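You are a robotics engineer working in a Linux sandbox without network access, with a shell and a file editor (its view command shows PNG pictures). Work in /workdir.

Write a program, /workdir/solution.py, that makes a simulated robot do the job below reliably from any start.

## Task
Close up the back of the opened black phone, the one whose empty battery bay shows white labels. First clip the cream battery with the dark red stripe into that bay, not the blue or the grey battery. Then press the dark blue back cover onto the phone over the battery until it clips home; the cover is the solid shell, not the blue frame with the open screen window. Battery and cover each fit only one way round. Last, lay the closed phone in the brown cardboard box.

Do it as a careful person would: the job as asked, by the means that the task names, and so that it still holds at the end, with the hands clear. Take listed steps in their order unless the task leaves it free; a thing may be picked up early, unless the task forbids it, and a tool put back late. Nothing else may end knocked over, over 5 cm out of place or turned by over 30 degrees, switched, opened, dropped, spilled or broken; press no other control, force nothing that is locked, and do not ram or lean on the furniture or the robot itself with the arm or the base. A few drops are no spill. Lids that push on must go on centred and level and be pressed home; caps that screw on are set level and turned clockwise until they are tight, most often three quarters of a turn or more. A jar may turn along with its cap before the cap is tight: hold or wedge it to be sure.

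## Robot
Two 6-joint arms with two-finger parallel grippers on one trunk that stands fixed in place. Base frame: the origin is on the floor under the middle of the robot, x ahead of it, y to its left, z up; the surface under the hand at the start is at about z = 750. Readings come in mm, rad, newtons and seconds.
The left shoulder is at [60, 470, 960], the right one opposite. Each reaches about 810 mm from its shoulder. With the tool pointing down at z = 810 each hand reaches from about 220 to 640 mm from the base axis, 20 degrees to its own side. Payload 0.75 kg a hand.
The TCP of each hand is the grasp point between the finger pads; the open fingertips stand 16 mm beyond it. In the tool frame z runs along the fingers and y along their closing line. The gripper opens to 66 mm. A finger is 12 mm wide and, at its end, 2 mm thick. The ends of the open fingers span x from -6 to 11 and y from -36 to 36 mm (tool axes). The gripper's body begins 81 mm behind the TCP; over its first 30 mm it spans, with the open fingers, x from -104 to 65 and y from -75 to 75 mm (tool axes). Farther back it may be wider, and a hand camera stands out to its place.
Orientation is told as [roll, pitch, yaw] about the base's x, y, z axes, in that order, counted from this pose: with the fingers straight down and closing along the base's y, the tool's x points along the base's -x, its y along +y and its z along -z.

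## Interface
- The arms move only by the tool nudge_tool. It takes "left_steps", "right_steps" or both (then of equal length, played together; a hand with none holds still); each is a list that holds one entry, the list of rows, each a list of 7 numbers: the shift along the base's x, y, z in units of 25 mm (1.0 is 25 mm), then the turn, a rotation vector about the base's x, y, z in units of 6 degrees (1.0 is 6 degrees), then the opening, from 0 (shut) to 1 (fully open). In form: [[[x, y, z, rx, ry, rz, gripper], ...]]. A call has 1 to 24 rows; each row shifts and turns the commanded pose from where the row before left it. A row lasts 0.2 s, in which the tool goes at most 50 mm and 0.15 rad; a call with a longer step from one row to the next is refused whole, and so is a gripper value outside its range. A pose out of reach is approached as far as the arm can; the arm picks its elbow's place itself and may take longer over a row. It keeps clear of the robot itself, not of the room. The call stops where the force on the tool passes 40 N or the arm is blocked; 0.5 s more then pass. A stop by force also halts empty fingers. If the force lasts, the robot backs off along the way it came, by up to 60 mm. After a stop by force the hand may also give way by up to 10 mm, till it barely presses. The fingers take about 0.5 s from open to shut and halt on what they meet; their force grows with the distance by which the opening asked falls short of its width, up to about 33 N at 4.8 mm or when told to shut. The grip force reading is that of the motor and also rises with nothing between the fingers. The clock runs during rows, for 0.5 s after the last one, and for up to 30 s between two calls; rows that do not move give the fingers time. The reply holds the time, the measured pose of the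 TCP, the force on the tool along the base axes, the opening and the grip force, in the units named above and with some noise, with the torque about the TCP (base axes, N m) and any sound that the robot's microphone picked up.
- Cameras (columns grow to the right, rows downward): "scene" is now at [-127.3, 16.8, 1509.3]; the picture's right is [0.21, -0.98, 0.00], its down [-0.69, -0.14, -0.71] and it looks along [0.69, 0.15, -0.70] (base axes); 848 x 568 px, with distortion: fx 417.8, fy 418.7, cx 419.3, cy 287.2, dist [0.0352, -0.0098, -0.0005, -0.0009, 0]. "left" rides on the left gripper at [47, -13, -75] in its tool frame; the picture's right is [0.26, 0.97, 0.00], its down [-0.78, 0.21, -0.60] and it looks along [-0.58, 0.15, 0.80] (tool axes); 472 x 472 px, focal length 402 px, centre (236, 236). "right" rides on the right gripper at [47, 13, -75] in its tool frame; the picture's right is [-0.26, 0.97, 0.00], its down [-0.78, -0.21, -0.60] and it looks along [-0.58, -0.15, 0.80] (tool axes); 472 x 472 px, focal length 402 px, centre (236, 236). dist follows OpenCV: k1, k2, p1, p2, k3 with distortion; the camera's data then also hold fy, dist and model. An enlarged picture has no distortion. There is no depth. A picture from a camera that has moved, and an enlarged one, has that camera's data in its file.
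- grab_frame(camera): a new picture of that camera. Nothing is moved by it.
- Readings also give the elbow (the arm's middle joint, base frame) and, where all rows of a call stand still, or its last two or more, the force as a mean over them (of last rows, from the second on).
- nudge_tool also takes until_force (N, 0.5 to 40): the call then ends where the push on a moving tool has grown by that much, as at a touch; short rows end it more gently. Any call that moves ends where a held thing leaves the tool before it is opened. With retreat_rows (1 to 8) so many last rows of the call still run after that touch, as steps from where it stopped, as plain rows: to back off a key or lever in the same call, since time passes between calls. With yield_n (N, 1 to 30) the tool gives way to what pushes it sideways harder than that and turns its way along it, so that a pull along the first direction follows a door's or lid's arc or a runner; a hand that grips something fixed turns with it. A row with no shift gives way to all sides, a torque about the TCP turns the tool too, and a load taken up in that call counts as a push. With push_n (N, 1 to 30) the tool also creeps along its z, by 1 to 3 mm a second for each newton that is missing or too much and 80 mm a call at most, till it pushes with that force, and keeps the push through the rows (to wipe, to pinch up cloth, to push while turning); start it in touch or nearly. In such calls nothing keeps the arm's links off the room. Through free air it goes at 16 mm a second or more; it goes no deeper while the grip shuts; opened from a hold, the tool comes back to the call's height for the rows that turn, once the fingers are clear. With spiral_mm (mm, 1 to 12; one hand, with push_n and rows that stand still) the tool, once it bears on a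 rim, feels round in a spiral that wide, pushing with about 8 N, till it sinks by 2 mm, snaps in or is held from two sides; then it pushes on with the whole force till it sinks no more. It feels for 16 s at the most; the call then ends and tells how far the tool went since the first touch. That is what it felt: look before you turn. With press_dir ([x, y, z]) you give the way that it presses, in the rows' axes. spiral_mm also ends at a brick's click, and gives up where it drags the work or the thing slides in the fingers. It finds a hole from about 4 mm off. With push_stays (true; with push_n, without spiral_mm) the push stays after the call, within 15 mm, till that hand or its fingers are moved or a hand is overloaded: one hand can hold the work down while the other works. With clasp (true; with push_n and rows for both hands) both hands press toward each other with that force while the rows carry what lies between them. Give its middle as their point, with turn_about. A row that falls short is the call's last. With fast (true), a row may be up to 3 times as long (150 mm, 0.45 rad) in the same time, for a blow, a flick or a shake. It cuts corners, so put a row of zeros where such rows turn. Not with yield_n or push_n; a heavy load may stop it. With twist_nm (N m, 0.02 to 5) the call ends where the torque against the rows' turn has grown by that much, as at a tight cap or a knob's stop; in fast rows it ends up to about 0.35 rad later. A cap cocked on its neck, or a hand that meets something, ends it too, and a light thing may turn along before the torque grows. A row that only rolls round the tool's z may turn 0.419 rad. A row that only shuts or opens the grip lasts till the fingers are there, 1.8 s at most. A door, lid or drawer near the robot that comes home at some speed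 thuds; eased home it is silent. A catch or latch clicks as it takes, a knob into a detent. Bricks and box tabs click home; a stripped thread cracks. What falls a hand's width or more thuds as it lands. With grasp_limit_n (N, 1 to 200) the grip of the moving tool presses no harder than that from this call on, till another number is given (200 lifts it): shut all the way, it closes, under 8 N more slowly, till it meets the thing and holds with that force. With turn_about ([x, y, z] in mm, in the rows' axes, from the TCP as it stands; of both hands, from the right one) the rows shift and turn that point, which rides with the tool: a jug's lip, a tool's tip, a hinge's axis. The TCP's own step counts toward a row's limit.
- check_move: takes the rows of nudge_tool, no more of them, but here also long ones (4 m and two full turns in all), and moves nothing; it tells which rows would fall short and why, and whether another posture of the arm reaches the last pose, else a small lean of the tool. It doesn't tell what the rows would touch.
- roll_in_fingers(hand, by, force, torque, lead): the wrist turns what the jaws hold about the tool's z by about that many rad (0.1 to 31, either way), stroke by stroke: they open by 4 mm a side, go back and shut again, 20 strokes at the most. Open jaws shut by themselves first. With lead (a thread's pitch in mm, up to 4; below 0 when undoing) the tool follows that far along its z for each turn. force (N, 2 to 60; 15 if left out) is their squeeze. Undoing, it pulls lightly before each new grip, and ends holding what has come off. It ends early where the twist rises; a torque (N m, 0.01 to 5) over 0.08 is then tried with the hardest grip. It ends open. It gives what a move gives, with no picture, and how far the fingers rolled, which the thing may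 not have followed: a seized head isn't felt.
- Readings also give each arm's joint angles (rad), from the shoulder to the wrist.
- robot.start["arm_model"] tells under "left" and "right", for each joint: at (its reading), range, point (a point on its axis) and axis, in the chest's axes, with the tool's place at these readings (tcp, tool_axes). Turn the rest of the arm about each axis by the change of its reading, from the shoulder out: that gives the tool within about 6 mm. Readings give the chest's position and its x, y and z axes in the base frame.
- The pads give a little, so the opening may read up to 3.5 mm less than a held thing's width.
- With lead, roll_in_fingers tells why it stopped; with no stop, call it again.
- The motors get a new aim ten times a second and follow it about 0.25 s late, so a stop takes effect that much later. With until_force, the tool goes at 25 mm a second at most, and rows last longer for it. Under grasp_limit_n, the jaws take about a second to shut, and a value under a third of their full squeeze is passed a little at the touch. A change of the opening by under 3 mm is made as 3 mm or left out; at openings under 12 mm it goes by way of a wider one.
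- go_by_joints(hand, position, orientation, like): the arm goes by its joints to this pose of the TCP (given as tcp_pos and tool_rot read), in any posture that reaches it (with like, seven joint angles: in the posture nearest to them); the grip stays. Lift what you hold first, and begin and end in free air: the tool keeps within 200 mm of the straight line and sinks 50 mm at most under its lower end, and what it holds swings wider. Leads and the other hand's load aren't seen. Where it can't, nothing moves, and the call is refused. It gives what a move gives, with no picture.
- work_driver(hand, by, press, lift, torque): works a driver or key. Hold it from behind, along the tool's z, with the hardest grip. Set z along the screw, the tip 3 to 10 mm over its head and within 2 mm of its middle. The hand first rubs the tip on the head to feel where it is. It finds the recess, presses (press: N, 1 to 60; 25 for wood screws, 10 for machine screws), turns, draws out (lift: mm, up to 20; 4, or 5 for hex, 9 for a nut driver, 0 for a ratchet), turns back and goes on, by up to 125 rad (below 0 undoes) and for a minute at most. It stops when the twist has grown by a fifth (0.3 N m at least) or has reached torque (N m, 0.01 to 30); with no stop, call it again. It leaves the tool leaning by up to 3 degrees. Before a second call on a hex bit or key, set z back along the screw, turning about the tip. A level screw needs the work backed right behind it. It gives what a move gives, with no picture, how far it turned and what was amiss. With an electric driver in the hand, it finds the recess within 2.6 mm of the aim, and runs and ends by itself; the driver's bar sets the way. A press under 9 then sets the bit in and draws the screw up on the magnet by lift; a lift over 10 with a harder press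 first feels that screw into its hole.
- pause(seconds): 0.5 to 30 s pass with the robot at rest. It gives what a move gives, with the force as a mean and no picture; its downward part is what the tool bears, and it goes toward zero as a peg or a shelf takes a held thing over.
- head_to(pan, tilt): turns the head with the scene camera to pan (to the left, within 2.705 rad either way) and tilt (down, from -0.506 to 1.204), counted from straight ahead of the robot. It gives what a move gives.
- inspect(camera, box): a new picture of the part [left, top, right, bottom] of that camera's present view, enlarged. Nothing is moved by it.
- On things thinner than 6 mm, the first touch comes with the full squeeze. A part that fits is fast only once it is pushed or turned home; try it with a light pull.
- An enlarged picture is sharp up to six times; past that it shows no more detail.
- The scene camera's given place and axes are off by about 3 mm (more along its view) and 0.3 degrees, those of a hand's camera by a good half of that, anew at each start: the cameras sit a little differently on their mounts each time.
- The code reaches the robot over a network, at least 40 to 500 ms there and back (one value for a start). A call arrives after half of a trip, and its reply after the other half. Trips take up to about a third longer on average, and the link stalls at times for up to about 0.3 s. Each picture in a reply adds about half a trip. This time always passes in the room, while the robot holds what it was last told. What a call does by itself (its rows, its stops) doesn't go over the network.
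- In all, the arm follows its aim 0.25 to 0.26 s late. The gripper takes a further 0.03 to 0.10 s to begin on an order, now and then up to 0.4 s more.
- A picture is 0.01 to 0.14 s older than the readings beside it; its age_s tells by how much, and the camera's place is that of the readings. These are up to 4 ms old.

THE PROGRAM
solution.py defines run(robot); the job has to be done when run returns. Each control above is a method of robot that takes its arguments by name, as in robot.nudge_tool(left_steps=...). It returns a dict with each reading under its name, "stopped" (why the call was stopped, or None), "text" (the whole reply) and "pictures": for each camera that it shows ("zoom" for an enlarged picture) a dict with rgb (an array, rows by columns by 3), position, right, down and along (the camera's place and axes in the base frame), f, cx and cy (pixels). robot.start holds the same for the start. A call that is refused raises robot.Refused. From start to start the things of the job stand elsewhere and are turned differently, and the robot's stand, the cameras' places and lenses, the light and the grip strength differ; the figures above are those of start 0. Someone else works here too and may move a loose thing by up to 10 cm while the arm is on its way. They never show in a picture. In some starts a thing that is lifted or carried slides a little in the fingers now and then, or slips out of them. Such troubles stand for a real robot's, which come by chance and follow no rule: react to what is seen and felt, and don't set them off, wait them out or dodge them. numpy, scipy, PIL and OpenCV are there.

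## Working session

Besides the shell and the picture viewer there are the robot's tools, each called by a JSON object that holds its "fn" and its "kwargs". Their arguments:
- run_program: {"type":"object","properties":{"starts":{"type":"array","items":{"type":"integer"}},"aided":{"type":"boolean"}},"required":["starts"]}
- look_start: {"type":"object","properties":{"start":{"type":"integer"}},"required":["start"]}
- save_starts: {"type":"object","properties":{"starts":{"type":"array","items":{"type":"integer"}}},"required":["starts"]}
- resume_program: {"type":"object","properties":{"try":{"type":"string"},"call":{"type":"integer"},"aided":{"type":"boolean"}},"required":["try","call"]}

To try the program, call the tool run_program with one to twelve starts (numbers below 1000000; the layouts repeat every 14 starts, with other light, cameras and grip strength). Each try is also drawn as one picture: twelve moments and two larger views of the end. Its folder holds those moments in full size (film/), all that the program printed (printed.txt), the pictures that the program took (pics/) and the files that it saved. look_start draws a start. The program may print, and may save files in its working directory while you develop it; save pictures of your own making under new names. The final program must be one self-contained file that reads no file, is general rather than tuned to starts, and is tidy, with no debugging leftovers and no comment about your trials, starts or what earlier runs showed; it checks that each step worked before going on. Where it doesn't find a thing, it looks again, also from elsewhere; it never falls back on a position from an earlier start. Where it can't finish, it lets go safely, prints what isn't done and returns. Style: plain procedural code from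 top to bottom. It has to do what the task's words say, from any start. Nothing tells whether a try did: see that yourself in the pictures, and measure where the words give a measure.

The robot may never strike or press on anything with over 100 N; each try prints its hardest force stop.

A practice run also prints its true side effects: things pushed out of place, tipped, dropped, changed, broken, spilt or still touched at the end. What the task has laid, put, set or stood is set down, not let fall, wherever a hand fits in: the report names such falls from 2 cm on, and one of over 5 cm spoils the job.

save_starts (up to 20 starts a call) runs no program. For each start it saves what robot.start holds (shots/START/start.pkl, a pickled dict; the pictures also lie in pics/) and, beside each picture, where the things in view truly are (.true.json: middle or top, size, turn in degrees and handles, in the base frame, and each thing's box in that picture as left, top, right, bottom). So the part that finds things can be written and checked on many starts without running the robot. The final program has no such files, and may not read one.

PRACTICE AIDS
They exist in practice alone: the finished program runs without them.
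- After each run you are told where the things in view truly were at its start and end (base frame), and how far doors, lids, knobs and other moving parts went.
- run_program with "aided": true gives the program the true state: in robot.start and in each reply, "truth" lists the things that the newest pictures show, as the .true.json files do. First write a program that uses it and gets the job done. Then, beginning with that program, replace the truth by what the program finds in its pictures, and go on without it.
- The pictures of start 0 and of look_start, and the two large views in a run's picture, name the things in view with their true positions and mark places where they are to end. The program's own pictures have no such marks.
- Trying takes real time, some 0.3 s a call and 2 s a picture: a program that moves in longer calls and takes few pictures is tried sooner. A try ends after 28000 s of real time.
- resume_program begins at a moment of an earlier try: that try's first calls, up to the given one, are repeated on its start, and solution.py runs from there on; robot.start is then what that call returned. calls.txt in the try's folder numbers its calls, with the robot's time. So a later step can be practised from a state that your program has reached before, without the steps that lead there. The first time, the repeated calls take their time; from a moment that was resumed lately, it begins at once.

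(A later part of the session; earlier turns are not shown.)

View /workdir/tmp/ends_080.png

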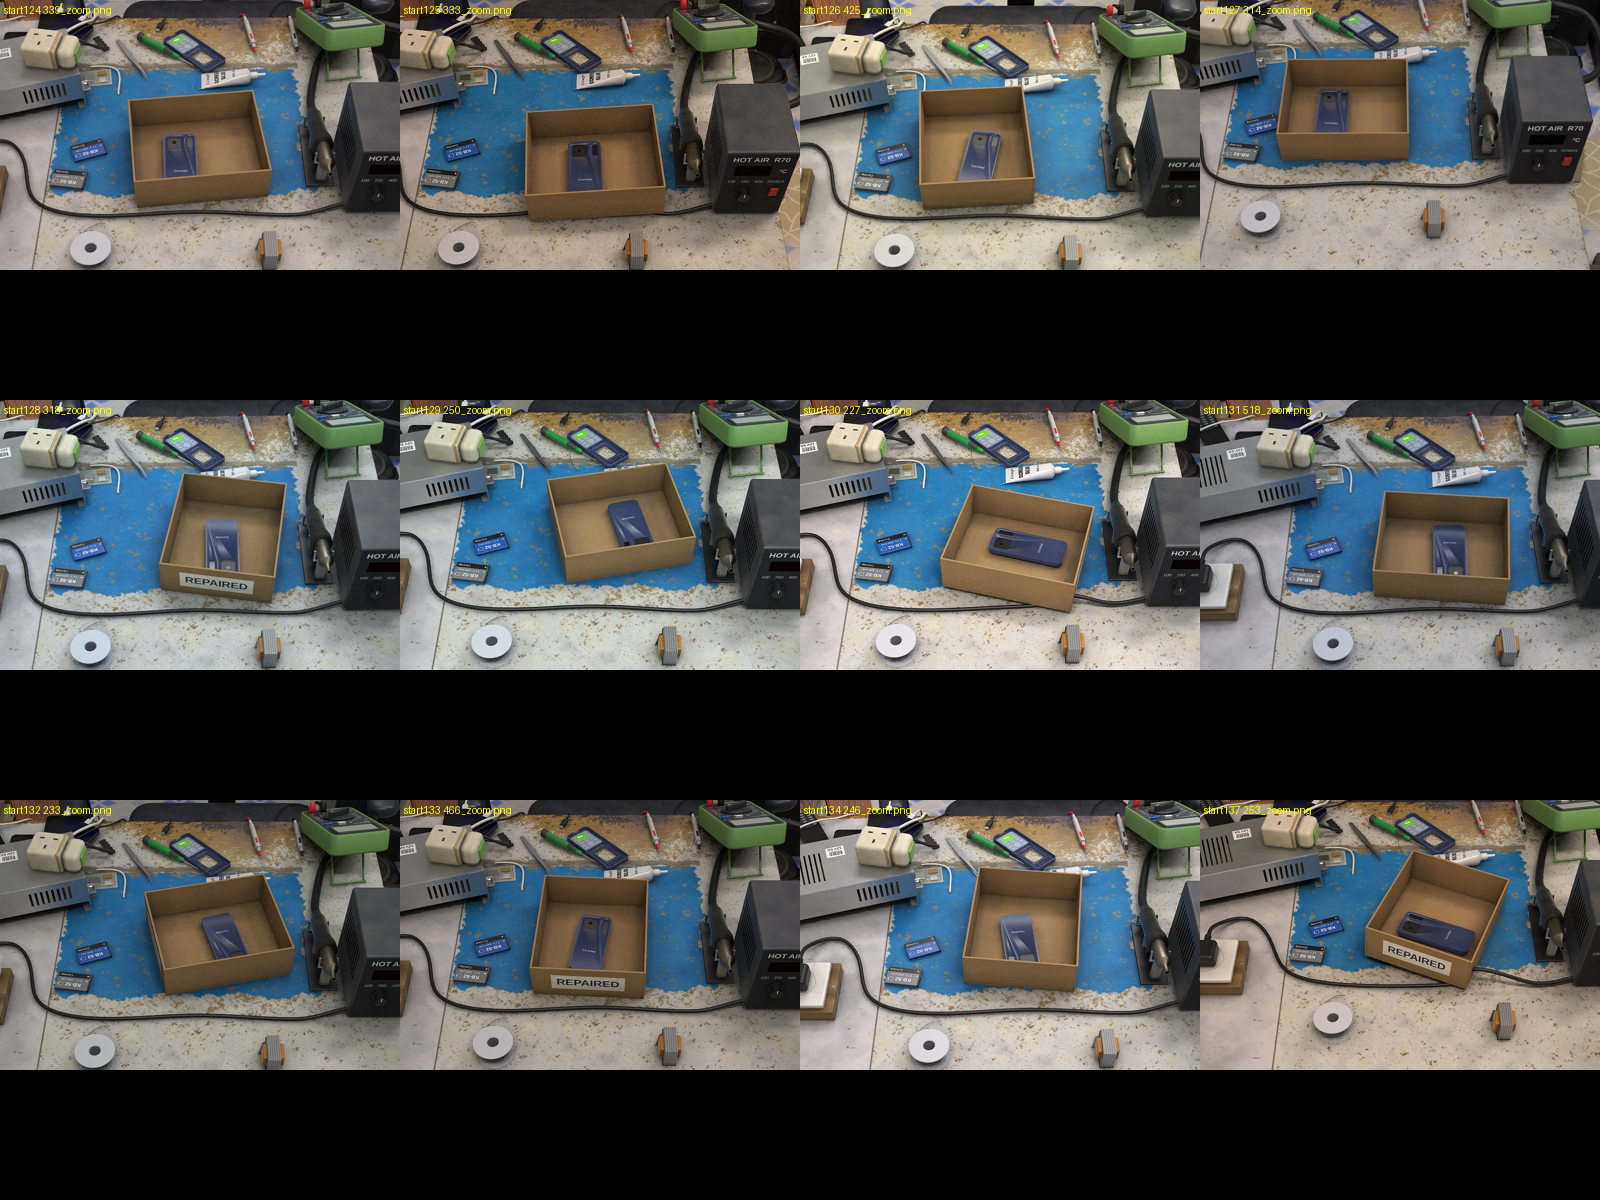

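```bash
cd /workdir && head -c 1500 runs/080_start130/calls.txt; echo; grep -il "click\|snap" runs/080_start*/calls.txt | wc -l; grep -i "click\|snap\|thud" runs/080_start130/calls.txt | cut -c1-250 | head
```

```text
1 1.1 s nudge_tool
2 4.1 s nudge_tool
3 5.2 s nudge_tool
4 7.3 s nudge_tool
5 8.7 s head_to
6 8.9 s grab_frame
7 9.2 s grab_frame
8 9.6 s grab_frame
9 9.9 s inspect
10 11.5 s inspect
11 13.2 s inspect
12 13.9 s inspect
13 15.6 s inspect
14 21.2 s check_move
15 22.7 s nudge_tool
16 28.5 s nudge_tool
17 29.9 s nudge_tool
18 30.1 s grab_frame
19 32.8 s nudge_tool
20 34.7 s nudge_tool
21 34.9 s grab_frame
22 36.7 s nudge_tool
23 36.9 s grab_frame
24 38.6 s nudge_tool
25 38.8 s grab_frame
26 41.8 s nudge_tool
27 43.4 s nudge_tool
28 43.5 s grab_frame
29 48.8 s nudge_tool
30 50.7 s nudge_tool
31 52.4 s nudge_tool
32 54.0 s nudge_tool
33 55.3 s nudge_tool
34 56.6 s nudge_tool
35 58.1 s nudge_tool
36 59.8 s nudge_tool
37 63.7 s nudge_tool
38 63.9 s inspect
39 65.0 s inspect
40 66.5 s check_move
41 68.2 s nudge_tool
42 72.5 s nudge_tool
43 73.9 s nudge_tool
44 74.1 s grab_frame
45 76.6 s nudge_tool
46 76.8 s grab_frame
47 78.5 s nudge_tool
48 78.7 s grab_frame
49 80.2 s nudge_tool
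50 80.4 s grab_frame
51 81.8 s nudge_tool
52 83.5 s nudge_tool
53 88.5 s nudge_tool
54 88.7 s grab_frame
55 92.5 s nudge_tool
56 92.8 s grab_frame
57 94.9 s nudge_tool
58 95.1 s grab_frame
59 96.8 s nudge_tool
60 97.0 s grab_frame
61 98.4 s nudge_tool
62 99.9 s nudge_tool
63 100.1 s grab_frame
64 105.4 s nudge_tool
65 105.7 s grab_frame
66 106.0 s grab_frame
67 108.2 s nudge_tool
68 108.3 s grab_frame
69 108.7 s grab_frame
70 110.1 s nudge_tool
71 110.3 s grab_frame
72 110.6 s grab_frame
73 112.5 s nudge_too
0
```

```bash
cd /workdir && sed -n 1,470p solution.py
```

```text
"""Close up a keypad phone: clip in its battery, press on its back cover, lay it in the box.

The head camera finds things by their edges and colours, and each hand's camera measures them
against its own fingers. The phone is first laid where both arms work well. Each part is tucked in
by one corner, drawn against two walls, and pressed until it is heard to snap. Every step is looked
at before the next one begins; after any trouble it is done anew from where things then lie.

Poses are 4x4 matrices in the base frame (mm).
"""
import contextlib
import itertools

import cv2
import numpy as np
from numpy.linalg import inv, norm
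from scipy import ndimage
from scipy.spatial.transform import Rotation

HANDS = ("left", "right")
SIDE = {"left": 1, "right": -1}
BENCH = 750.0
FULL_OPEN = 66.0
QUARTERS = (0, 90, 180, 270)
JOINTS = [0, 1, 3, 4, 5, 6]
DOWN = np.diag([-1.0, 1.0, -1.0, 1.0])
SLACK = np.array([0.8, 2.0, 3.0, 1.5, 3.0, 2.0]) / 1000   # a joint is not turned back for less than this (rad)
GIVE = np.array([0, 5.4, 3.8, 0, 0, 0]) / 1e6             # rad per N mm of shoulder and elbow
SAGGED = np.array([0, 5, 8, 0, -3.5, 0]) / 1000           # how the commands lead the joints after a stop (rad)
STRETCHED = 0.9                                           # elbow angle (rad) under which the arm is nearly straight

world = {"snaps": 0, "setbacks": 0, "bodies": {}}
arms = {hand: {} for hand in HANDS}


class Trouble(Exception):
    """A step went wrong; the text says how."""


# ---------------------------------------------------------------- geometry

def shift(x=0.0, y=0.0, z=0.0):
    pose = np.eye(4)
    pose[:3, 3] = x, y, z
    return pose


def spin(vector):
    pose = np.eye(4)
    pose[:3, :3] = Rotation.from_rotvec(vector).as_matrix()
    return pose


def turn(x=0.0, y=0.0, z=0.0):
    return spin(np.radians([x, y, z]))


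def rotvec(pose):
    return Rotation.from_matrix(pose[:3, :3]).as_rotvec()


def apply(pose, points):
    return np.asarray(points, float) @ pose[:3, :3].T + pose[:3, 3]


def placed(position, pose):
    """The orientation of pose at another position."""
    result = pose.copy()
    result[:3, 3] = position
    return result


def yaw_of(pose):
    return np.degrees(np.arctan2(pose[1, 0], pose[0, 0]))


def tilt_of(pose):
    return np.degrees(np.arccos(np.clip(pose[2, 2], -1, 1)))


def level(pose):
    return placed(pose[:3, 3], turn(z=yaw_of(pose)))


def gap_between(goal, pose):
    """Shift (mm) and rotation vector (rad) that lead from pose to goal."""
    return np.r_[goal[:3, 3] - pose[:3, 3], rotvec(goal @ inv(pose))]


# ---------------------------------------------------------------- arms

def call(name, **arguments):
    reply = getattr(world["robot"], name)(**arguments)
    if "left_tcp_pos" in reply:
        world["readings"] = reply
    world["snaps"] += "snap" in str(reply.get("heard", ""))
    return reply


def other(hand):
    return HANDS[1 - HANDS.index(hand)]


def reading(hand, name):
    return np.array(world["readings"][f"{hand}_{name}"])


def read_pose(hand):
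    pose = shift(*reading(hand, "tcp_pos"))
    pose[:3, :3] = Rotation.from_euler("xyz", reading(hand, "tool_rot")).as_matrix()
    return pose @ DOWN


def tool_pose(hand):
    """The tool's pose, with the error of the read orientation taken out."""
    pose = read_pose(hand)
    return placed(pose[:3, 3], arms[hand]["skew"] @ pose)


def forward(hand, angles):
    """The read pose of the tool at these joint angles, and its Jacobian."""
    model = world["robot"].start["arm_model"][hand]
    chain = shift(*world["robot"].start["chest position"])
    axes, points = [], []
    for joint, angle in zip(JOINTS, angles):
        axis, point = np.array(model["axis"][joint]), np.array(model["point"][joint])
        axes.append(chain[:3, :3] @ axis)
        points.append(apply(chain, point))
        chain = chain @ shift(*point) @ spin(axis * (angle - model["at"][joint])) @ shift(*-point)
    tool = shift(*model["tcp"])
    tool[:3, :3] = Rotation.from_matrix(np.transpose(model["tool_axes"])).as_matrix()
    tool = chain @ tool
    return tool, np.vstack([np.cross(axes, tool[:3, 3] - points).T, np.transpose(axes)])


def solve(hand, pose, angles):
    """Joint angles near the given ones for a read pose, or None if it is out of reach."""
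    angles = np.array(angles, float)
    for _ in range(40):
        tool, jacobian = forward(hand, angles)
        step = np.linalg.lstsq(jacobian, gap_between(pose, tool), rcond=None)[0]
        angles += step / max(1.0, abs(step).max() / 0.3)
        if abs(step).max() < 1e-5:
            return angles
    return None


def joints_now(hand):
    angles = reading(hand, "joint angles")[JOINTS]
    exact = solve(hand, read_pose(hand), angles)
    return angles if exact is None else exact


def joints_for(hand, goal):
    """Joint angles that bring the tool to goal, clear of the trunk and with some travel to spare, or None."""
    model = world["robot"].start["arm_model"][hand]
    pose = placed(goal[:3, 3], inv(arms[hand]["skew"]) @ goal)
    knuckles = apply(pose, list(itertools.product((-8, 8), (-33, 33), [-65])))
    angles = solve(hand, pose, np.array(model["at"])[JOINTS])
    if angles is None or knuckles[:, 0].min() < 208 - 0.3 * (goal[2, 3] - BENCH - 22):
        return None
    angles = (angles + np.pi) % (2 * np.pi) - np.pi
    low, high = np.array(model["range"])[JOINTS].T
    inside = np.all(angles > low + 0.03) and np.all(angles < high - 0.03)
    return angles if inside and angles[2] > 0.4 and angles[4] > 0.2 else None


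def reach(hand, goal):
    angles = joints_for(hand, goal)
    if angles is None:
        raise Trouble(f"the {hand} arm cannot reach {np.round(goal[:3, 3])}")
    return angles


def clear_of_body(hand, goal):
    """Ask the robot whether the arm keeps clear of its body at goal, with a little to spare."""
    step = gap_between(placed(goal[:3, 3] - [6, 0, 0], inv(arms[hand]["skew"]) @ goal), read_pose(hand))
    row = [*map(float, np.r_[step[:3] / 25, np.degrees(step[3:]) / 6]), 1.0]
    return "body" not in call("check_move", **{f"{hand}_steps": [[row]]})["text"]


def friction(hand, angles):
    """By how much each joint's command must lead the joint to keep it moving (rad)."""
    lever = abs(forward(hand, angles)[1][2, 1])
    return np.array([3.0, 2.8 + 0.0375 * lever, 8.0, 2.0, 3.5, 2.5]) / 1000


def send(hand, rows, **options):
    return call("nudge_tool", **{f"{hand}_steps": [[list(map(float, row)) for row in rows]]}, **options)


def still_rows(hand, count):
    return [[0.0] * 6 + [arms[hand]["opening"] / FULL_OPEN]] * count


def rows_between(hand, commands):
    """Rows that lead the commanded pose through these joint angles."""
    poses = [forward(hand, angles)[0] for angles in commands]
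    rows = []
    for first, last in zip(poses, poses[1:]):
        step = gap_between(last, first)
        pieces = int(np.ceil(max(norm(step[:3]) / 48, norm(step[3:]) / 0.145, 1)))
        rows += [[*step[:3] / 25 / pieces, *np.degrees(step[3:]) / 6 / pieces, arms[hand]["opening"] / FULL_OPEN]] * pieces
    return rows


def play(hand, rows):
    for index in range(0, len(rows), 24):
        stopped = send(hand, rows[index:index + 24])["stopped"]
        if stopped:
            arms[hand]["lead"] = SAGGED.copy()
            raise Trouble(f"the {hand} arm was stopped: {stopped}")


def way_to(hand, goal, pace):
    """Joint angles along the straight way to goal, about pace mm apart."""
    first, last = joints_now(hand), reach(hand, goal)
    origin = read_pose(hand)[:3, 3]
    swing = abs(last - first)[[0, 3, 4, 5]].sum()
    count = int(np.ceil(max(norm(goal[:3, 3] - origin) / pace, swing / min(0.13, 0.012 * pace), 2)))
    return [moved_to(hand, first + part * (last - first), origin + part * (goal[:3, 3] - origin))
            for part in np.arange(1, count + 1) / count]


def moved_to(hand, angles, position):
    """Joint angles that bring the tool to position, turned as it is at the given angles."""
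    result = solve(hand, placed(position, forward(hand, angles)[0]), angles)
    return angles if result is None else result


def in_turns(way, stretched):
    """The way, with shoulder and elbow taking turns where a nearly straight arm has them turn opposite ways.

    Their friction together would read as a force that stops the arm. The joint that lifts the hand goes first.
    """
    result = way[:1]
    for angles in way[1:]:
        step = angles - result[-1]
        if min(angles[2], result[-1][2]) > stretched or step[1] * step[2] >= 0:
            result.append(angles)
            continue
        pieces = int(np.ceil(abs(step[2]) / 0.07))
        for _ in range(pieces):
            lifted, there = result[-1] + np.minimum(step, 0) * [0, 1, 1, 0, 0, 0] / pieces, result[-1] + step / pieces
            result += [lifted, lifted, there, there]
    return result


def follow(hand, way, stretched=STRETCHED):
    """Go through a list of joint angles, leading every joint by its friction."""
    arm, first = arms[hand], joints_now(hand)
    width = friction(hand, way[-1])
    way, lead, dragged = in_turns([first] + way, stretched), arm["lead"], first
    commands = [first + lead]
    for previous, angles in zip(way, way[1:]):
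        step = angles - dragged
        moving = abs(step) > np.where(step * lead > 0, 0.0006, SLACK)
        lead = np.where(moving, np.sign(step) * width, np.clip(lead, -width, width))
        if angles[2] < stretched and lead[1] * lead[2] < 0:
            # the joint that waits leans the same way as the one that moves, so that their frictions cancel in the reading
            leaning = np.sign(lead[1:3] @ moving[1:3]) * min(0.6, 3 * (stretched - angles[2]))
            lead[1:3] = np.where(moving[1:3], lead[1:3], leaning * width[1:3])
            commands.append(previous + lead * [1, 0.5, 0.5, 1, 1, 1])
        dragged = np.where(moving, angles, dragged)
        commands.append(angles + lead)
    play(hand, rows_between(hand, commands) + still_rows(hand, 1))
    reached = joints_now(hand)
    arm["lead"] = np.where(abs(reached - first) > 0.012, lead, np.clip(way[-1] + lead - reached, -width, width))


def move(hand, goal, pace=22.0):
    follow(hand, way_to(hand, goal, pace))


def glide(hand, goal):
    """A slow move in touch with the work, which keeps its height even with the arm fairly straight."""
    follow(hand, way_to(hand, goal, 3), STRETCHED - 0.15)


def bear_down(hand, newtons):
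    """Add about this much downward push. Only shoulder and elbow take part, so that the tip does not wander."""
    arm, first = arms[hand], joints_now(hand)
    push = -forward(hand, first)[1][2] * newtons * GIVE
    play(hand, rows_between(hand, [first + arm["lead"] + push * part for part in (0, 0.4, 0.8, 1)]) + still_rows(hand, 2))
    arm["lead"] = arm["lead"] + push - (joints_now(hand) - first)
    return reading(hand, "contact_force")[2]


def ease_off(hand):
    """Take the push off, so that the hand stays where it is when the fingers open."""
    first = joints_now(hand)
    play(hand, rows_between(hand, [first + arms[hand]["lead"] * part for part in (1, 0.5, 0)]) + still_rows(hand, 1))
    arms[hand]["lead"] = first - joints_now(hand)


# ---------------------------------------------------------------- what things look like

# An edge's tint weighs red, green and blue so that the inner side of the edge comes out higher.
TINTS = np.array([[-1 / 3] * 3, [1 / 3] * 3, [0.5, 0.5, -1], [-0.8, -0.5, 1], [0.7, 0.5, -1.1],
                  [0, -1, 0], [0.8, 0, -0.8], [-0.8, 0, 1.2]])
DARK, LIGHT, CREAM, BLUE, WINDOW, RED, BROWN, PALE = range(8)
BAY = (-5.0, 49.0, -17.5, 17.5)


def rim(x0, x1, y0, y1, radius, z, gap=2.0):
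    """Points round a rounded rectangle: a row holds a point, its outward normal and its tangent."""
    corners = np.array([(x1 - radius, y1 - radius), (x0 + radius, y1 - radius),
                        (x0 + radius, y0 + radius), (x1 - radius, y0 + radius)])
    rows = []
    for index, (first, last) in enumerate(zip(corners, np.roll(corners, -1, axis=0))):
        side = np.pi / 2 * (index + 1)
        count = int(round(norm(last - first) / gap))
        spots = [(first, side - np.pi / 12 * step) for step in (5, 3, 1) if radius]
        spots += [(first + (step + 1) / (count + 1) * (last - first), side) for step in range(count)]
        for (x, y), angle in spots:
            cos, sin = np.cos(angle), np.sin(angle)
            rows.append([x + radius * cos, y + radius * sin, z, cos, sin, 0, -sin, cos, 0])
    return np.array(rows)


def stroke(first, last, normal):
    """Rows like those of rim for a straight edge."""
    way = np.subtract(last, first)
    return np.array([[*(first + part * way), *normal, *way / norm(way)] for part in np.linspace(0.1, 0.9, 12)])


def ring(radius):
    """Rows like those of rim for a circle."""
    angles = np.linspace(0, 2 * np.pi, 36, endpoint=False)
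    return np.array([[radius * cos, radius * sin, 0, cos, sin, 0, -sin, cos, 0]
                     for cos, sin in zip(np.cos(angles), np.sin(angles))])


def facing(edge, x=None, but_x=None):
    """The part of a rim whose normal has (x) or has not (but_x) this x component."""
    return edge[abs(edge[:, 3] - x) < 0.5] if x else edge[abs(edge[:, 3] - but_x) > 0.5]


def model_of(size, *edges):
    """Each edge is (part, when it shows, tint, rim). The origin is the middle of the top face."""
    rows = np.vstack([edge[3] for edge in edges])
    part, shows, tint = (np.concatenate([[edge[field]] * len(edge[3]) for edge in edges]) for field in range(3))
    rows[:, 5] += (shows == "upper") * 1.0 - np.isin(shows, ("lower", "glossy wall"))
    return {"size": size, "points": rows[:, :3], "normals": rows[:, 3:6], "tangents": rows[:, 6:],
            "part": part, "shows": shows, "tint": tint}


PHONE_BODY = [("body", "upper", DARK, rim(-57, 57, -23.5, 23.5, 6.3, 0)),
              ("body", "glossy wall", DARK, rim(-57, 57, -23.5, 23.5, 6.3, -10))]
BATTERY_MARKS = [("stripe", "always", RED, rim(-23.22, 25.3, -15.56, -6.37, 0, 0)),
                 ("cap", "always", LIGHT, facing(rim(-24.13, 26.5, -16.9, 16.9, 0, 0), x=-1))]
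BATTERY_FACES = [edge for outline, face, z in (("upper", "above", -0.4), ("lower", "below", -4.6)) for edge in (
    ("body", outline, CREAM, facing(rim(-24.1, 26.3, -16.8, 16.8, 0, z), but_x=-1)),
    ("cap", outline, DARK, facing(rim(-26.4, 26.3, -16.8, 16.8, 0, z, 3), x=-1)),
    ("cap", face, LIGHT, facing(rim(-24.1, 26.3, -16.8, 16.8, 0, z, 3), x=-1)))]
BATTERY_CORNERS = [(part, shows, tint, stroke((x, 16.8 * side, -1), (x, 16.8 * side, -4), (np.sign(x), side * out, 0))[::3])
                   for side in (-1, 1) for part, shows, tint, x, out in (
                       ("body", "corner", CREAM, 26.3, 1), ("cap", "corner", DARK, -26.4, 1))]
COVER = [("body", "upper", BLUE, rim(-59.26, 59.26, -25.73, 25.73, 8.2, 0.45)),
         ("body", "lower", BLUE, rim(-59.13, 59.13, -25.6, 25.6, 8.1, -7.7)),
         *[("windows", shows, WINDOW, rim(*window, z)) for shows, z in (("front", 0), ("back", -0.65))
           for window in ((-52.93, -27.2, -19.78, 3.87, 5.3), (-52.91, -29.21, 12.52, 21.34, 3.2))]]
BATTERY_HOME = shift(22, 0, -0.2)
COVER_HOME = shift(0, 0, 1.5)
MODELS = {
    "phone": model_of(
        (114, 47, 10.5), *PHONE_BODY,
        ("bay", "bay wall", DARK, rim(*BAY, 0, 0)),
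        ("label", "bay floor", LIGHT, rim(25.9, 46.1, -15.1, 15.1, 0, -5.7)),
        ("plates", "bay floor", LIGHT, rim(5, 22.1, 1.45, 15.05, 0, -5.7, 3)),
        ("plates", "bay floor", LIGHT, rim(5, 22.1, -15.05, -1.45, 0, -5.7, 3))),
    "plain phone": model_of((114, 47, 10.5), *PHONE_BODY),
    "loaded phone": model_of(
        (114, 47, 10.5), *PHONE_BODY,
        *[(part, shows, tint, rows + np.r_[BATTERY_HOME[:3, 3], np.zeros(6)]) for part, shows, tint, rows in BATTERY_MARKS],
        ("battery", "always", CREAM, facing(rim(-4.5, 48.5, -17, 17, 0, -0.4), but_x=-1))),
    "battery": model_of(
        (53, 34, 5), *BATTERY_MARKS,
        ("body", "upper", CREAM, facing(rim(-26.5, 26.26, -16.83, 16.93, 0, -1.5), but_x=-1)),
        ("body", "lower", CREAM, facing(rim(-26.5, 26.26, -16.83, 16.93, 0, -3.9), but_x=-1))),
    "tumbled battery": model_of((53, 34, 5), *BATTERY_FACES, *BATTERY_CORNERS),
    "cover": model_of((119, 51.5, 7), *COVER),
    "closed phone": model_of((119, 51.5, 12), *COVER),
    "spool": model_of((57, 57, 27), ("body", "always", PALE, ring(28.5)), ("hole", "always", DARK, ring(7.5))),
    "box": model_of(
        (200, 170, 60),
        ("body", "upper", BROWN, rim(-100, 100, -85, 85, 0, 0, 5)),
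        ("body", "lower", BROWN, rim(-100, 100, -85, 85, 0, -60, 5))),
    "open fingers": model_of((12, 71, 0), *[edge for side in (-1, 1) for edge in (
        ("tips", "always", DARK, stroke((8.1, 33 * side, 16.4), (-1.67, 33 * side, 16.4), (0, -side, 1))),
        ("insides", "always", DARK, stroke((-1.67, 33 * side, 16.4), (-9.02, 35.1 * side, -3.6), (0, -side, 0))),
        ("outsides", "always", DARK, stroke((8.1, 35.5 * side, 16.4), (12, 44.6 * side, -3.6), (0, side, 0))))]),
}


def corners_of(size, margin=0.0):
    length, width, height = size
    return np.array([[x * (length / 2 + margin), y * (width / 2 + margin), z]
                     for x in (-1, 1) for y in (-1, 1) for z in (margin, -height)])


def size_of(name):
    return np.array(MODELS[name]["size"], float)


def finger_corners(side, opening, margin=0.0):
    """Corners of a finger's last 60 mm, in the tool's frame."""
    inner = opening / 2 - margin
    return np.array([[x, side * y, z] for z, xs, ys in (
        (16.4 + margin, (-1.7 - margin, 8.1 + margin), (inner, inner + 2.5 + 2 * margin)),
        (-43.6, (-24 - margin, 20 + margin), (inner, inner + 30 + 2 * margin))) for x in xs for y in ys])


# ---------------------------------------------------------------- pictures

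def camera_pose(picture):
    pose = shift(*picture["position"])
    pose[:3, :3] = Rotation.from_matrix(np.transpose([picture[axis] for axis in ("right", "down", "along")])).as_matrix()
    return pose


def view_of(picture, pose):
    rgb = picture["rgb"].astype(np.float32)
    return {"rgb": rgb, "pose": pose, "f": picture["f"], "centre": np.array([picture["cx"], picture["cy"]]),
            "hidden": np.zeros(rgb.shape[:2], np.uint8)}


def project(view, points):
    local = apply(inv(view["pose"]), points)
    return view["centre"] + view["f"] * local[..., :2] / np.maximum(local[..., 2:], 1.0)


def on_plane(view, points, height):
    """Where the lines of sight through the points meet the level plane at this height (x, y)."""
    rays = view["pose"][:3, 3] - points
    return (points + rays * (height - points[:, 2:]) / rays[:, 2:])[:, :2]


def sample(image, pixels, outside=0):
    """The image's values at an array of pixel places that has two leading axes."""
    places = (pixels - 0.5).astype(np.float32)
    return cv2.remap(image, places[..., 0], places[..., 1], cv2.INTER_LINEAR,
                     borderMode=cv2.BORDER_CONSTANT, borderValue=(outside,) * 3)


def hide(view, corners):
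    """Mark the part of the picture that the body with these corners covers."""
    cv2.fillConvexPoly(view["hidden"], cv2.convexHull(project(view, corners).astype(np.int32)), 255)


def showing(view, model, pose):
    """Which of the model's edge points can be seen, as far as the thing's own shape goes."""
    points, shows = model["points"], model["shows"]
    rays = apply(inv(pose), view["pose"][:3, 3]) - points
    shares = rays * model["normals"] / norm(rays, axis=1, keepdims=True)
    toward, above = shares[:, 0] + shares[:, 1], rays[:, 2] / norm(rays, axis=1)
    x, y, _ = (points - rays * points[:, 2:] / rays[:, 2:]).T
    through_bay = (x > BAY[0] + 0.7) & (x < BAY[1] - 0.7) & (abs(y) < BAY[3] - 0.7)
    rules = {"upper": toward * above < 0, "lower": toward * np.sign(above) > 0.02, "corner": shares[:, 0] * shares[:, 1] < 0,
             "above": above > 0.15, "below": above < -0.15, "front": toward > 0.02, "back": toward < 0,
             "glossy wall": toward > 0.25, "bay wall": toward < -0.12, "bay floor": through_bay}
    return np.select([shows == rule for rule in rules], list(rules.values()), True)


def find_edges(view, points, tangents, normals, tints, scope):
    """Search scope mm to both sides of each edge point for a step in its tint.

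    Gives the normals of the planes of sight through the steps, which points are in view, and which have a step.
    """
    pixels = project(view, points)
    along = project(view, points + 0.5 * tangents) - pixels
```

```bash
cd /workdir && sed -n 470,900p solution.py
```

```text
    along = project(view, points + 0.5 * tangents) - pixels
    along /= norm(along, axis=1, keepdims=True) + 1e-9
    across = along[:, ::-1] * [-1, 1]
    across *= np.sign(np.sum(across * (project(view, points + 0.5 * normals) - pixels), axis=1, keepdims=True))
    span = max(2.0, scope * view["f"] / np.median(norm(points - view["pose"][:3, 3], axis=1)))
    steps = np.arange(-span - 4, span + 4.01, 0.5)
    line = pixels[:, None] + steps[:, None] * across[:, None]
    colours = np.mean([sample(view["rgb"], line + side * along[:, None]) for side in range(-2, 3)], axis=0)
    slopes = -2 * ndimage.gaussian_filter1d(colours, 1.6, axis=1, order=1)
    slope = np.einsum("nsc,nc->ns", slopes, TINTS[tints])
    slope = np.where(tints[:, None] == WINDOW, np.maximum(slope, abs(slopes.mean(axis=2)) / 2), slope)
    slope, steps = slope[:, 7:-7], steps[7:-7]
    peaks = (slope[:, 1:-1] > slope[:, :-2]) & (slope[:, 1:-1] >= slope[:, 2:])
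    merit = np.where(peaks, slope[:, 1:-1], 0) * np.exp(-0.5 * (steps[1:-1] / span) ** 2)
    best = merit.argmax(axis=1) + 1
    inner, peak, outer = (slope[np.arange(len(points)), best + step] for step in (-1, 0, 1))
    offset = steps[best] + np.clip(0.25 * (inner - outer) / np.minimum(inner - 2 * peak + outer, -1e-6), -0.5, 0.5)
    rays = np.c_[(pixels + offset[:, None] * across - view["centre"]) / view["f"], np.ones(len(points))]
    planes = np.cross(rays, np.c_[along, np.zeros(len(points))]) @ view["pose"][:3, :3].T
    in_view = sample(view["hidden"], line[:, [0, len(line[0]) // 2, -1]], outside=255).max(axis=1) == 0
    return planes / (norm(planes, axis=1, keepdims=True) + 1e-9), in_view, in_view & (merit.max(axis=1) > 0) & (peak > 2.5)


def fit(view, name, guess, loose, scopes, start=None):
    """The pose that lays the model's edges on the picture's, and for each part in view the share that matches.

    loose tells how far off the guess may be: mm along and degrees about the thing's own axes.
    """
    model, pose, eye = MODELS[name], guess if start is None else start, view["pose"][:3, 3]
    axes = np.kron(np.eye(2), guess[:3, :3])
    stiffness = axes / np.r_[loose[:3], np.radians(loose[3:])] ** 2 @ axes.T
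    grain = norm(guess[:3, 3] - eye) / view["f"]
    for scope in scopes:
        planes, in_view, found = find_edges(view, apply(pose, model["points"]), model["tangents"] @ pose[:3, :3].T,
                                            model["normals"] @ pose[:3, :3].T, model["tint"], scope)
        in_view &= showing(view, model, pose)
        found &= in_view
        scale = max(scope / 3, 0.5 * grain)
        for _ in range(5):
            points = apply(pose, model["points"])
            misses = np.sum(planes * (points - eye), axis=1)
            weights = found / (scale ** 2 + misses ** 2) / 4
            jacobian = np.c_[planes, np.cross(points - pose[:3, 3], planes)]
            step = np.linalg.solve(jacobian.T * weights @ jacobian + stiffness,
                                   stiffness @ gap_between(guess, pose) - jacobian.T @ (weights * misses))
            pose = placed(pose[:3, 3] + step[:3], spin(step[3:]) @ pose)
    matched = found & (abs(misses) < max(0.35, grain, scopes[-1] / 2))
    shares = {}
    for part in set(model["part"]):
        visible = in_view[model["part"] == part].sum()
        if part == "body" or visible >= 12:
            shares[part] = matched[model["part"] == part].sum() / max(20 if part == "body" else 1, visible)
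    return pose, shares


def search(view, name, middle, half, yaws, grain, count=3, attitude=np.eye(4)):
    """Likely poses of a thing within half (x, y) of middle, turned from attitude by one of the yaws, the best first."""
    model = MODELS[name]
    border = int(np.ceil((norm(model["size"][:2]) / 2 + model["size"][2] * 1.2) / grain))
    inner = np.ceil(np.divide(half, grain)).astype(int)
    xs, ys = (middle[axis] + grain * np.arange(-inner[axis] - border, inner[axis] + border + 1) for axis in (0, 1))
    pixels = project(view, np.stack(np.broadcast_arrays(xs[:, None], ys, middle[2]), axis=-1))
    blur = 0.5 * grain * view["f"] / norm(middle - view["pose"][:3, 3])
    plane = cv2.GaussianBlur(sample(cv2.GaussianBlur(view["rgb"], (0, 0), blur), pixels), (0, 0), 0.7)
    clear = cv2.erode((sample(view["hidden"], pixels, outside=255) == 0).astype(np.uint8), np.ones((5, 5)))
    responses = {}
    for tint in set(model["tint"]):
        dx, dy = np.gradient(plane @ TINTS[tint].astype(np.float32))
        for way in range(24):
            drop = -dx * np.cos(way * np.pi / 12) - dy * np.sin(way * np.pi / 12)
            response = np.clip(drop / (np.hypot(dx, dy) + 4), 0, 1) ** 3
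            responses[tint, way] = cv2.dilate(np.where(clear, response, 0.15).astype(np.float32), np.ones((2, 2)))
    scores = np.zeros((len(yaws), *(2 * inner + 1)), np.float32)
    for score, yaw in zip(scores, yaws):
        pose = shift(*middle) @ turn(z=yaw) @ attitude
        seen = showing(view, model, pose)
        points, ahead, beside = (on_plane(view, apply(pose, (model["points"] + step)[seen]), middle[2])
                                 for step in (0, model["tangents"], model["normals"]))
        across = (ahead - points)[:, ::-1] * [-1, 1]
        across *= np.sign(np.sum(across * (beside - points), axis=1, keepdims=True))
        cells = np.rint((points - middle[:2]) / grain + 0.5)
        ways = np.rint(np.arctan2(across[:, 1], across[:, 0]) * 12 / np.pi).astype(int) % 24
        for (i, j), tint, way in zip(np.clip(cells.astype(int) + border, 0, 2 * border), model["tint"][seen], ways):
            score += responses[tint, way][i:i + score.shape[0], j:j + score.shape[1]]
        score /= seen.sum()
    peaks = np.argwhere(scores == ndimage.maximum_filter(scores, (5, 9, 9), mode="nearest"))
    peaks = peaks[np.argsort(-scores[tuple(peaks.T)])[:count]]
    return [shift(xs[i + border], ys[j + border], middle[2]) @ turn(z=yaws[index]) @ attitude for index, i, j in peaks]


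# ---------------------------------------------------------------- what stands where

TRUNK = (shift(z=830), np.array([380.0, 1200, 830]))
# Points under the gripper's rail, block, camera and wrist.
GRIPPER_BODY = [[x, y, z]
                for x0, x1, half, z in ((-30, 30, 75, -81), (-104, -42, 27, -92), (42, 65, 26, -66), (-45, 45, 45, -190))
                for x in np.linspace(x0, x1, 6) for y in np.linspace(-half, half, half // 5)]


def remember(name, pose):
    """Keep a thing's place as a block (pose of its top, size); the box is kept as its four walls."""
    if name == "box":
        for side in (-1, 1):
            world["bodies"][f"box end {side}"] = (pose @ shift(x=97.5 * side), np.array([5.0, 170, 60]))
            world["bodies"][f"box side {side}"] = (pose @ shift(y=82.5 * side), np.array([200.0, 5, 60]))
    else:
        world["bodies"][name.split()[-1]] = (pose, size_of(name))


def apart(pose, place):
    """How far two places are apart. Along its line of sight the head camera judges badly, so that part counts less."""
    gap, ray = (place - pose)[:3, 3], (pose - world["head"]["pose"])[:3, 3]
    return norm(gap - 0.6 * ray * (gap @ ray) / (ray @ ray))


def remember_stand(name, pose):
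    """A part that lies level well above the bench has something under it."""
    known, top = world["bodies"].get(f"{name} stand"), level(pose) @ shift(z=-size_of(name)[2])
    raised = name in PARTS and lowest(name, pose) > BENCH + 20 and tilt_of(pose) < 6
    if raised and (not known or apart(known[0], top) < 18):
        world["bodies"][f"{name} stand"] = (top, np.array(PARTS[name]["stand"]))


def forget(name):
    world["bodies"].pop(name.split()[-1], None)


def bodies_but(*names):
    return [body for name, body in world["bodies"].items() if name not in names]


def lowest(name, pose):
    return apply(pose, corners_of(size_of(name)))[:, 2].min()


def upper_face(name, pose):
    """The frame of the face that is uppermost, in the thing's own frame."""
    return np.eye(4) if pose[2, 2] > 0 else shift(z=-size_of(name)[2]) @ turn(x=180)


def bodies_round(name, pose):
    """All but the thing itself and the stand that it lies on."""
    own = name.split()[-1]
    return bodies_but(own, f"{own} stand") if lowest(name, pose) > BENCH + 20 else bodies_but(own)


def column(name):
    """The space over and under a thing, as a block."""
    pose, size = world["bodies"][name]
    return shift(z=100) @ level(pose), size + [0, 0, 200]


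def clearance(points, bodies):
    """The least distance of the points (the last but one axis) from these bodies; below 0 inside one.

    A body is a block, or a drum if it is as long as it is wide.
    """
    least = np.full(np.shape(points)[:-2], 1000.0)
    for pose, size in bodies:
        offsets = abs(apply(inv(pose), points) + [0, 0, size[2] / 2])
        if size[0] == size[1]:
            offsets[..., 0], offsets[..., 1] = np.hypot(offsets[..., 0], offsets[..., 1]), 0
        beyond = offsets - size / 2
        distances = norm(np.maximum(beyond, 0), axis=-1) + np.minimum(beyond.max(axis=-1), 0)
        least = np.minimum(least, distances.min(axis=-1))
    return least


def outline(name):
    """Points round the lower edge of a thing."""
    length, width, height = size_of(name)
    return rim(-length / 2, length / 2, -width / 2, width / 2, 3, -height, 9)[:, :3]


def gripper_points(opening):
    """Points on the fingers and the gripper's body, in the tool's frame."""
    return np.array([[x, side * (opening / 2 + thickness), 16.4 - up] for up in range(0, 80, 10) for side in (-1, 1)
                     for x in (-1.7 - 0.37 * up, 3.2, 8.1 + 0.3 * up) for thickness in (0, 2.5 + 0.455 * up)] + GRIPPER_BODY)


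def overhang(tool):
    """How far the gripper's body reaches out low over the back of the bench, where the tall things stand on the right."""
    x, y, z = apply(tool, GRIPPER_BODY).T
    return max(0.0, x[z < BENCH + np.where(y < -100, 150, 65)].max(initial=0) - 380)


# ---------------------------------------------------------------- finding things

FAR_OFF = [30, 30, 30, 6, 6, 10]
NEAR_BY = [10, 10, 8, 4, 4, 8]
ON_BENCH = [8, 8, 0.7, 0.4, 0.4, 6]
STEADY = [4, 4, 2, 0.4, 0.4, 1.5]
KNOWN = [1.5, 1.5, 1.5, 0.5, 0.5, 0.7]
BY_SIDES = [6, 0.4, 4, 0.8, 8, 0.5]
BY_ENDS = [0.4, 6, 4, 8, 0.8, 0.5]
PIVOTING = [4, 0.02, 3, 0.03, 10, 0.03]
NEAR_AREA = (np.array([350.0, 20.0]), np.array([140.0, 250.0]))
FAR_AREA = (np.array([580.0, 0.0]), np.array([170.0, 250.0]))
SIDE_AREAS = [(np.array([400.0, 380.0 * side]), np.array([200.0, 150.0])) for side in (1, -1)]
TIPPED = [turn(), *(turn(x=angle) for angle in (15, -15, 30, -30)), *(turn(y=angle) for angle in (12, -12, 25, -25))]
TUMBLED = [*(turn(x=angle) for angle in (180, 90, 60, 120, 30, 150)), *(turn(y=angle) for angle in (90, -90, 60, -60, 35, -35))]
ATTITUDES = {"box": [turn()], "tumbled battery": TUMBLED, "cover": TIPPED + [turn(x=180), turn(x=55), turn(x=-55)]}


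def merit_of(shares):
    return np.average(list(shares.values()), weights=[1 + (part == "body") for part in shares])


def head_view(corners):
    """An enlarged picture from the head camera that takes in these points."""
    pixels = project(world["head"], corners)
    limit = np.array(world["head"]["rgb"].shape[1::-1])
    box = np.r_[np.clip(pixels.min(axis=0), 0, limit - 20), np.clip(pixels.max(axis=0), 20, limit)]
    picture = call("inspect", camera="scene", box=[int(edge) for edge in box])["pictures"]["zoom"]
    return view_of(picture, camera_pose(picture))


def area_view(area):
    """An enlarged picture of an area (middle, half size) of the bench."""
    middle, half = area
    return head_view([[*(middle + (half + 30) * [x, y]), z] for x in (-1, 1) for y in (-1, 1) for z in (BENCH, BENCH + 50)])


def hide_arm(view, hand):
    """Mark the part of a head camera's picture that the arm and its load cover."""
    tool, elbow = tool_pose(hand), reading(hand, "elbow")
    cube = 45 * np.array(list(itertools.product((-1, 1), repeat=3)))
    wrist = apply(tool, [0, 0, -200])
    hide(view, np.vstack([apply(tool, gripper_points(FULL_OPEN)), wrist + cube]))
    hide(view, np.vstack([wrist + cube, elbow + cube]))
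    if arms[hand]["load"]:
        hide(view, apply(tool @ arms[hand]["held"], corners_of(size_of(arms[hand]["load"]), 6)))


def hide_box(view, name):
    """The view with the box's walls marked, unless it is the box that is sought."""
    for body, (pose, size) in world["bodies"].items():
        if body.startswith("box") and name != "box":
            hide(view, apply(pose, corners_of(size, 2)))
    return view


def hide_thing(view, name, pose):
    hide(view, apply(pose, corners_of(size_of(name), 1.0)))


def hand_view(hand):
    """A picture from the hand's camera, placed by the corrected pose of the tool, with the fingers masked."""
    arm = arms[hand]
    picture = call("grab_frame", camera=hand)["pictures"][hand]
    tool = camera_pose(picture) @ inv(arm["given mount"])
    tool = placed(tool[:3, 3], arm["skew"] @ tool)
    view = view_of(picture, tool @ arm["mount"])
    view["tool"] = tool
    for side in (-1, 1):
        hide(view, apply(tool, finger_corners(side, reading(hand, "opening"), 0.8)))
    return view


def calibrate(hand):
    """Find where the camera really sits on the hand from how it sees the open fingers."""
    arm = arms[hand]
    view = view_of(call("grab_frame", camera=hand)["pictures"][hand], arm["given mount"])
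    fits = [fit(view, "open fingers", shift(z=depth), [3, 3, 3, 0.05, 0.05, 0.05], (5, 4, 3, 2, 1.2, 0.8, 0.5))
            for depth in (0, -3, 3)]
    fingers, shares = max(fits, key=lambda entry: merit_of(entry[1]))
    arm["mount"] = inv(fingers) @ arm["given mount"]
    return merit_of(shares) > 0.85


def colour_at(view, pose, xs, ys, zs=(0, 0)):
    """The colour of a patch on a thing, with the picture's colour cast taken out."""
    spots = apply(pose, [list(itertools.product(*(np.linspace(*span, 7) for span in (xs, ys, zs))))])
    pixels = view["rgb"][::4, ::4] + 1
    cast = np.clip(np.median(pixels / pixels[..., 1:2], axis=(0, 1)), 0.88, 1.12)
    return (np.median(sample(view["rgb"], project(view, spots))[0], axis=0) + 1) / cast


def has_colours(view, name, pose):
    """Tell the cream battery with its red stripe and the blue cover from things of like shape."""
    if name == "battery":
        cream, stripe = colour_at(view, pose, (-18, 24), (-4, 15)), colour_at(view, pose, (-20, 24), (-14, -8))
        return cream[0] >= cream[2] and stripe[0] - stripe[1] > 12 + abs(cream[0] - cream[1])
    if name == "tumbled battery":
        cream = colour_at(view, pose, (-18, 24), (-15, 15), (-4, -1))
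        return 1.1 < cream[0] / cream[2] < 1.7 and cream[0] < 1.25 * cream[1] and cream[1] > 0.75 * np.median(view["rgb"])
    if name in ("cover", "closed phone"):
        shell = colour_at(view, pose, (-20, 50), (-20, 20))
        return shell[2] > 1.2 * shell[0]
    return True


def spot(view, name, area):
    """The pose of a thing that lies in the area, level or not, or None."""
    big = name == "box"
    middle = np.array([*area[0], BENCH + (60 if big else 22)])
    best, best_merit = None, 0.68
    for attitude in ATTITUDES.get(name, TIPPED):
        for guess in search(view, name, middle, area[1], np.arange(0, 360, 4), 4 if big else 2, 4, attitude):
            pose, shares = fit(view, name, guess, [10, 10, 4, 3, 3, 10] if big else FAR_OFF,
                               (10, 6, 4, 3, 2) if big else (4, 3, 2, 1.2, 0.8, 0.8))
            if merit_of(shares) > best_merit and BENCH - 35 < pose[2, 3] < BENCH + 80 and has_colours(view, name, pose):
                best, best_merit = pose, merit_of(shares)
        if best_merit > 0.8:
            break
    return best


def locate(view, name, guess, loose, span):
    """The best fit of a thing in a hand's picture, from the guess, a search span mm round it, and shaken starts."""
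    guesses = [guess]
    for up in (0, -9, 9) if span else ():
        guesses += search(view, name, guess[:3, 3] + [0, 0, up], (span, span), np.arange(-15, 16, 3), 1.5, 2,
                          placed([0, 0, 0], guess))
    fits = [(*fit(view, name, start, loose, (5, 4, 3, 2, 1.2, 0.8, 0.5)), start) for start in guesses]
    pose, shares, guess = max(fits, key=lambda entry: merit_of(entry[1]))
    ray = (pose[:3, 3] - view["pose"][:3, 3]) / norm(pose[:3, 3] - view["pose"][:3, 3])
    for shake in np.random.default_rng(0).normal(size=(24, 7)):
        if merit_of(shares) > 0.97:
            break
        jolt = shake[:6] * np.minimum(loose, 3) / 2
        start = shift(*ray * shake[6] * min(loose[2], 3)) @ pose @ shift(*jolt[:3]) @ turn(*jolt[3:])
        rival = fit(view, name, guess, loose, (2.5, 1.8, 1.2, 0.8, 0.5), start)
        if merit_of(rival[1]) > merit_of(shares) + 0.02:
            pose, shares = rival
    return pose, shares


def look(hand, name, guess, loose=NEAR_BY, span=0, held=None, least=0.6):
    """Where the hand's camera sees a thing, and the view; held is the name and grip of what blocks the view."""
    view = hand_view(hand)
    if held:
        hide_thing(view, held[0], view["tool"] @ held[1])
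    pose, shares = locate(view, name, guess, loose, span)
    if merit_of(shares) < least:
        raise Trouble(f"the {name} is not where the {hand} hand expects it")
    return pose, view


def note_phone(view, name, pose):
    """Bring the phone's place up to date from a view in which a part lies on or beside it."""
    hide_thing(view, name, pose)
    phone, shares = locate(view, "plain phone", world["bodies"]["phone"][0], [10, 10, 3, 1, 1, 8], 15)
    if merit_of(shares) > 0.5:
        remember("phone", phone)


def note_spool(view):
    """Bring the place of the light spool that the cover lay on up to date, if the view shows it."""
    stand, size = world["bodies"]["cover stand"]
    fits = [fit(view, "spool", guess, [10, 10, 4, 1, 1, 1], (4, 3, 2, 1.2, 0.8))
            for guess in search(view, "spool", stand[:3, 3], (70, 70), [0], 2, 5)]
    spool, shares = max(fits, key=lambda entry: merit_of(entry[1]))
    if merit_of(shares) > 0.8:
        world["bodies"]["cover stand"] = (level(spool), size)


def model_for(name, pose):
    return "tumbled battery" if name == "battery" and tilt_of(pose) > 35 else name


def learn_skew(hand, view, seen, lying):
    """Correct the tool's orientation so that a thing seen in the view lies as it is known to; gives its new pose."""
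    change = shift(*view["tool"][:3, 3]) @ placed([0, 0, 0], lying @ inv(seen)) @ shift(*-view["tool"][:3, 3])
    arms[hand]["skew"] = placed([0, 0, 0], change) @ arms[hand]["skew"]
    return change @ seen


# ---------------------------------------------------------------- handling

def grip_at(x, depth, turned=False, lean=0.0):
    """The tool's pose in a thing's frame, with the fingertips astride it at x and depth mm under its top."""
    return shift(x, 0, -depth) @ turn(z=180 * turned) @ turn(y=lean) @ shift(3.2, 0, 16.4) @ DOWN


def ranked(options, doubt):
    """Options (cost, ...) without their cost, the cheapest first.

    With each setback the costs count for less, so that a move that fails is not chosen again and again.
    """
    luck = np.random.default_rng(world["setbacks"]).normal(size=len(options)) * doubt * max(0, world["setbacks"] - 2)
    return [options[index][1:] for index in np.argsort(luck + [option[0] for option in options])]


def outward(hand, pose):
    way = pose[:2, 3] - [60, 470 * SIDE[hand]]
    return way / norm(way)


def before(hand, goal, height):
    """A pose on the slanting way down to goal, along which no joint has to turn back."""
    x, y = outward(hand, goal)
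    slant = -0.35 * np.array([x, y]) + 0.2 * SIDE[hand] * np.array([-y, x])
    return shift(*height * slant) @ goal @ shift(z=-height)


def set_opening(hand, opening):
    arms[hand]["opening"] = min(opening, FULL_OPEN)
    play(hand, still_rows(hand, 2))


def rise(hand, height, pace=10.0):
    """Lift the hand, drawing it in a little where the arm would become too straight."""
    tool = tool_pose(hand)
    for back in np.linspace(0, 0.5 * height, 6):
        goal = shift(*-back * outward(hand, tool), height) @ tool
        angles = joints_for(hand, goal)
        if angles is not None and angles[2] > 0.72:
            break
    move(hand, goal, pace)


def travel(hand, goal, pace=16.0, margin=13):
    """Bring the tool with any load to goal, no higher than it takes to clear what stands in the way by margin mm."""
    arm, points = arms[hand], gripper_points(reading(hand, "opening"))
    if arm["load"]:
        points = np.vstack([points, apply(arm["held"], outline(arm["load"]))])
    way = [joints_now(hand)] + way_to(hand, goal, pace)
    heights, farthest = np.arange(0, 130, 4), max(15, overhang(tool_pose(hand)), overhang(goal))
    needs = []
    for angles in way:
        pose = forward(hand, angles)[0]
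        pose = placed(pose[:3, 3], arm["skew"] @ pose)
        lifted = apply(pose, points) + heights[:, None, None] * [0, 0, 1]
        blocked = (clearance(lifted, bodies_but()) < margin) | (lifted[..., 2].min(axis=1) < BENCH + 11)
        blocked |= [overhang(shift(z=height) @ pose) > farthest + 3 for height in heights]
        needs.append(heights[blocked].max(initial=-4) + 4)
    steps = np.arange(len(way))
    lifts = (needs - 12 * np.maximum(abs(steps[:, None] - steps) - 1, 0)).max(axis=1)
    stops = [(way[0], lift) for lift in range(12, lifts[0], 12)] + list(zip(way, lifts))[int(not lifts[0]):]
    stops += [(way[-1], lift) for lift in range(0, lifts[-1], 12)[::-1]]
```

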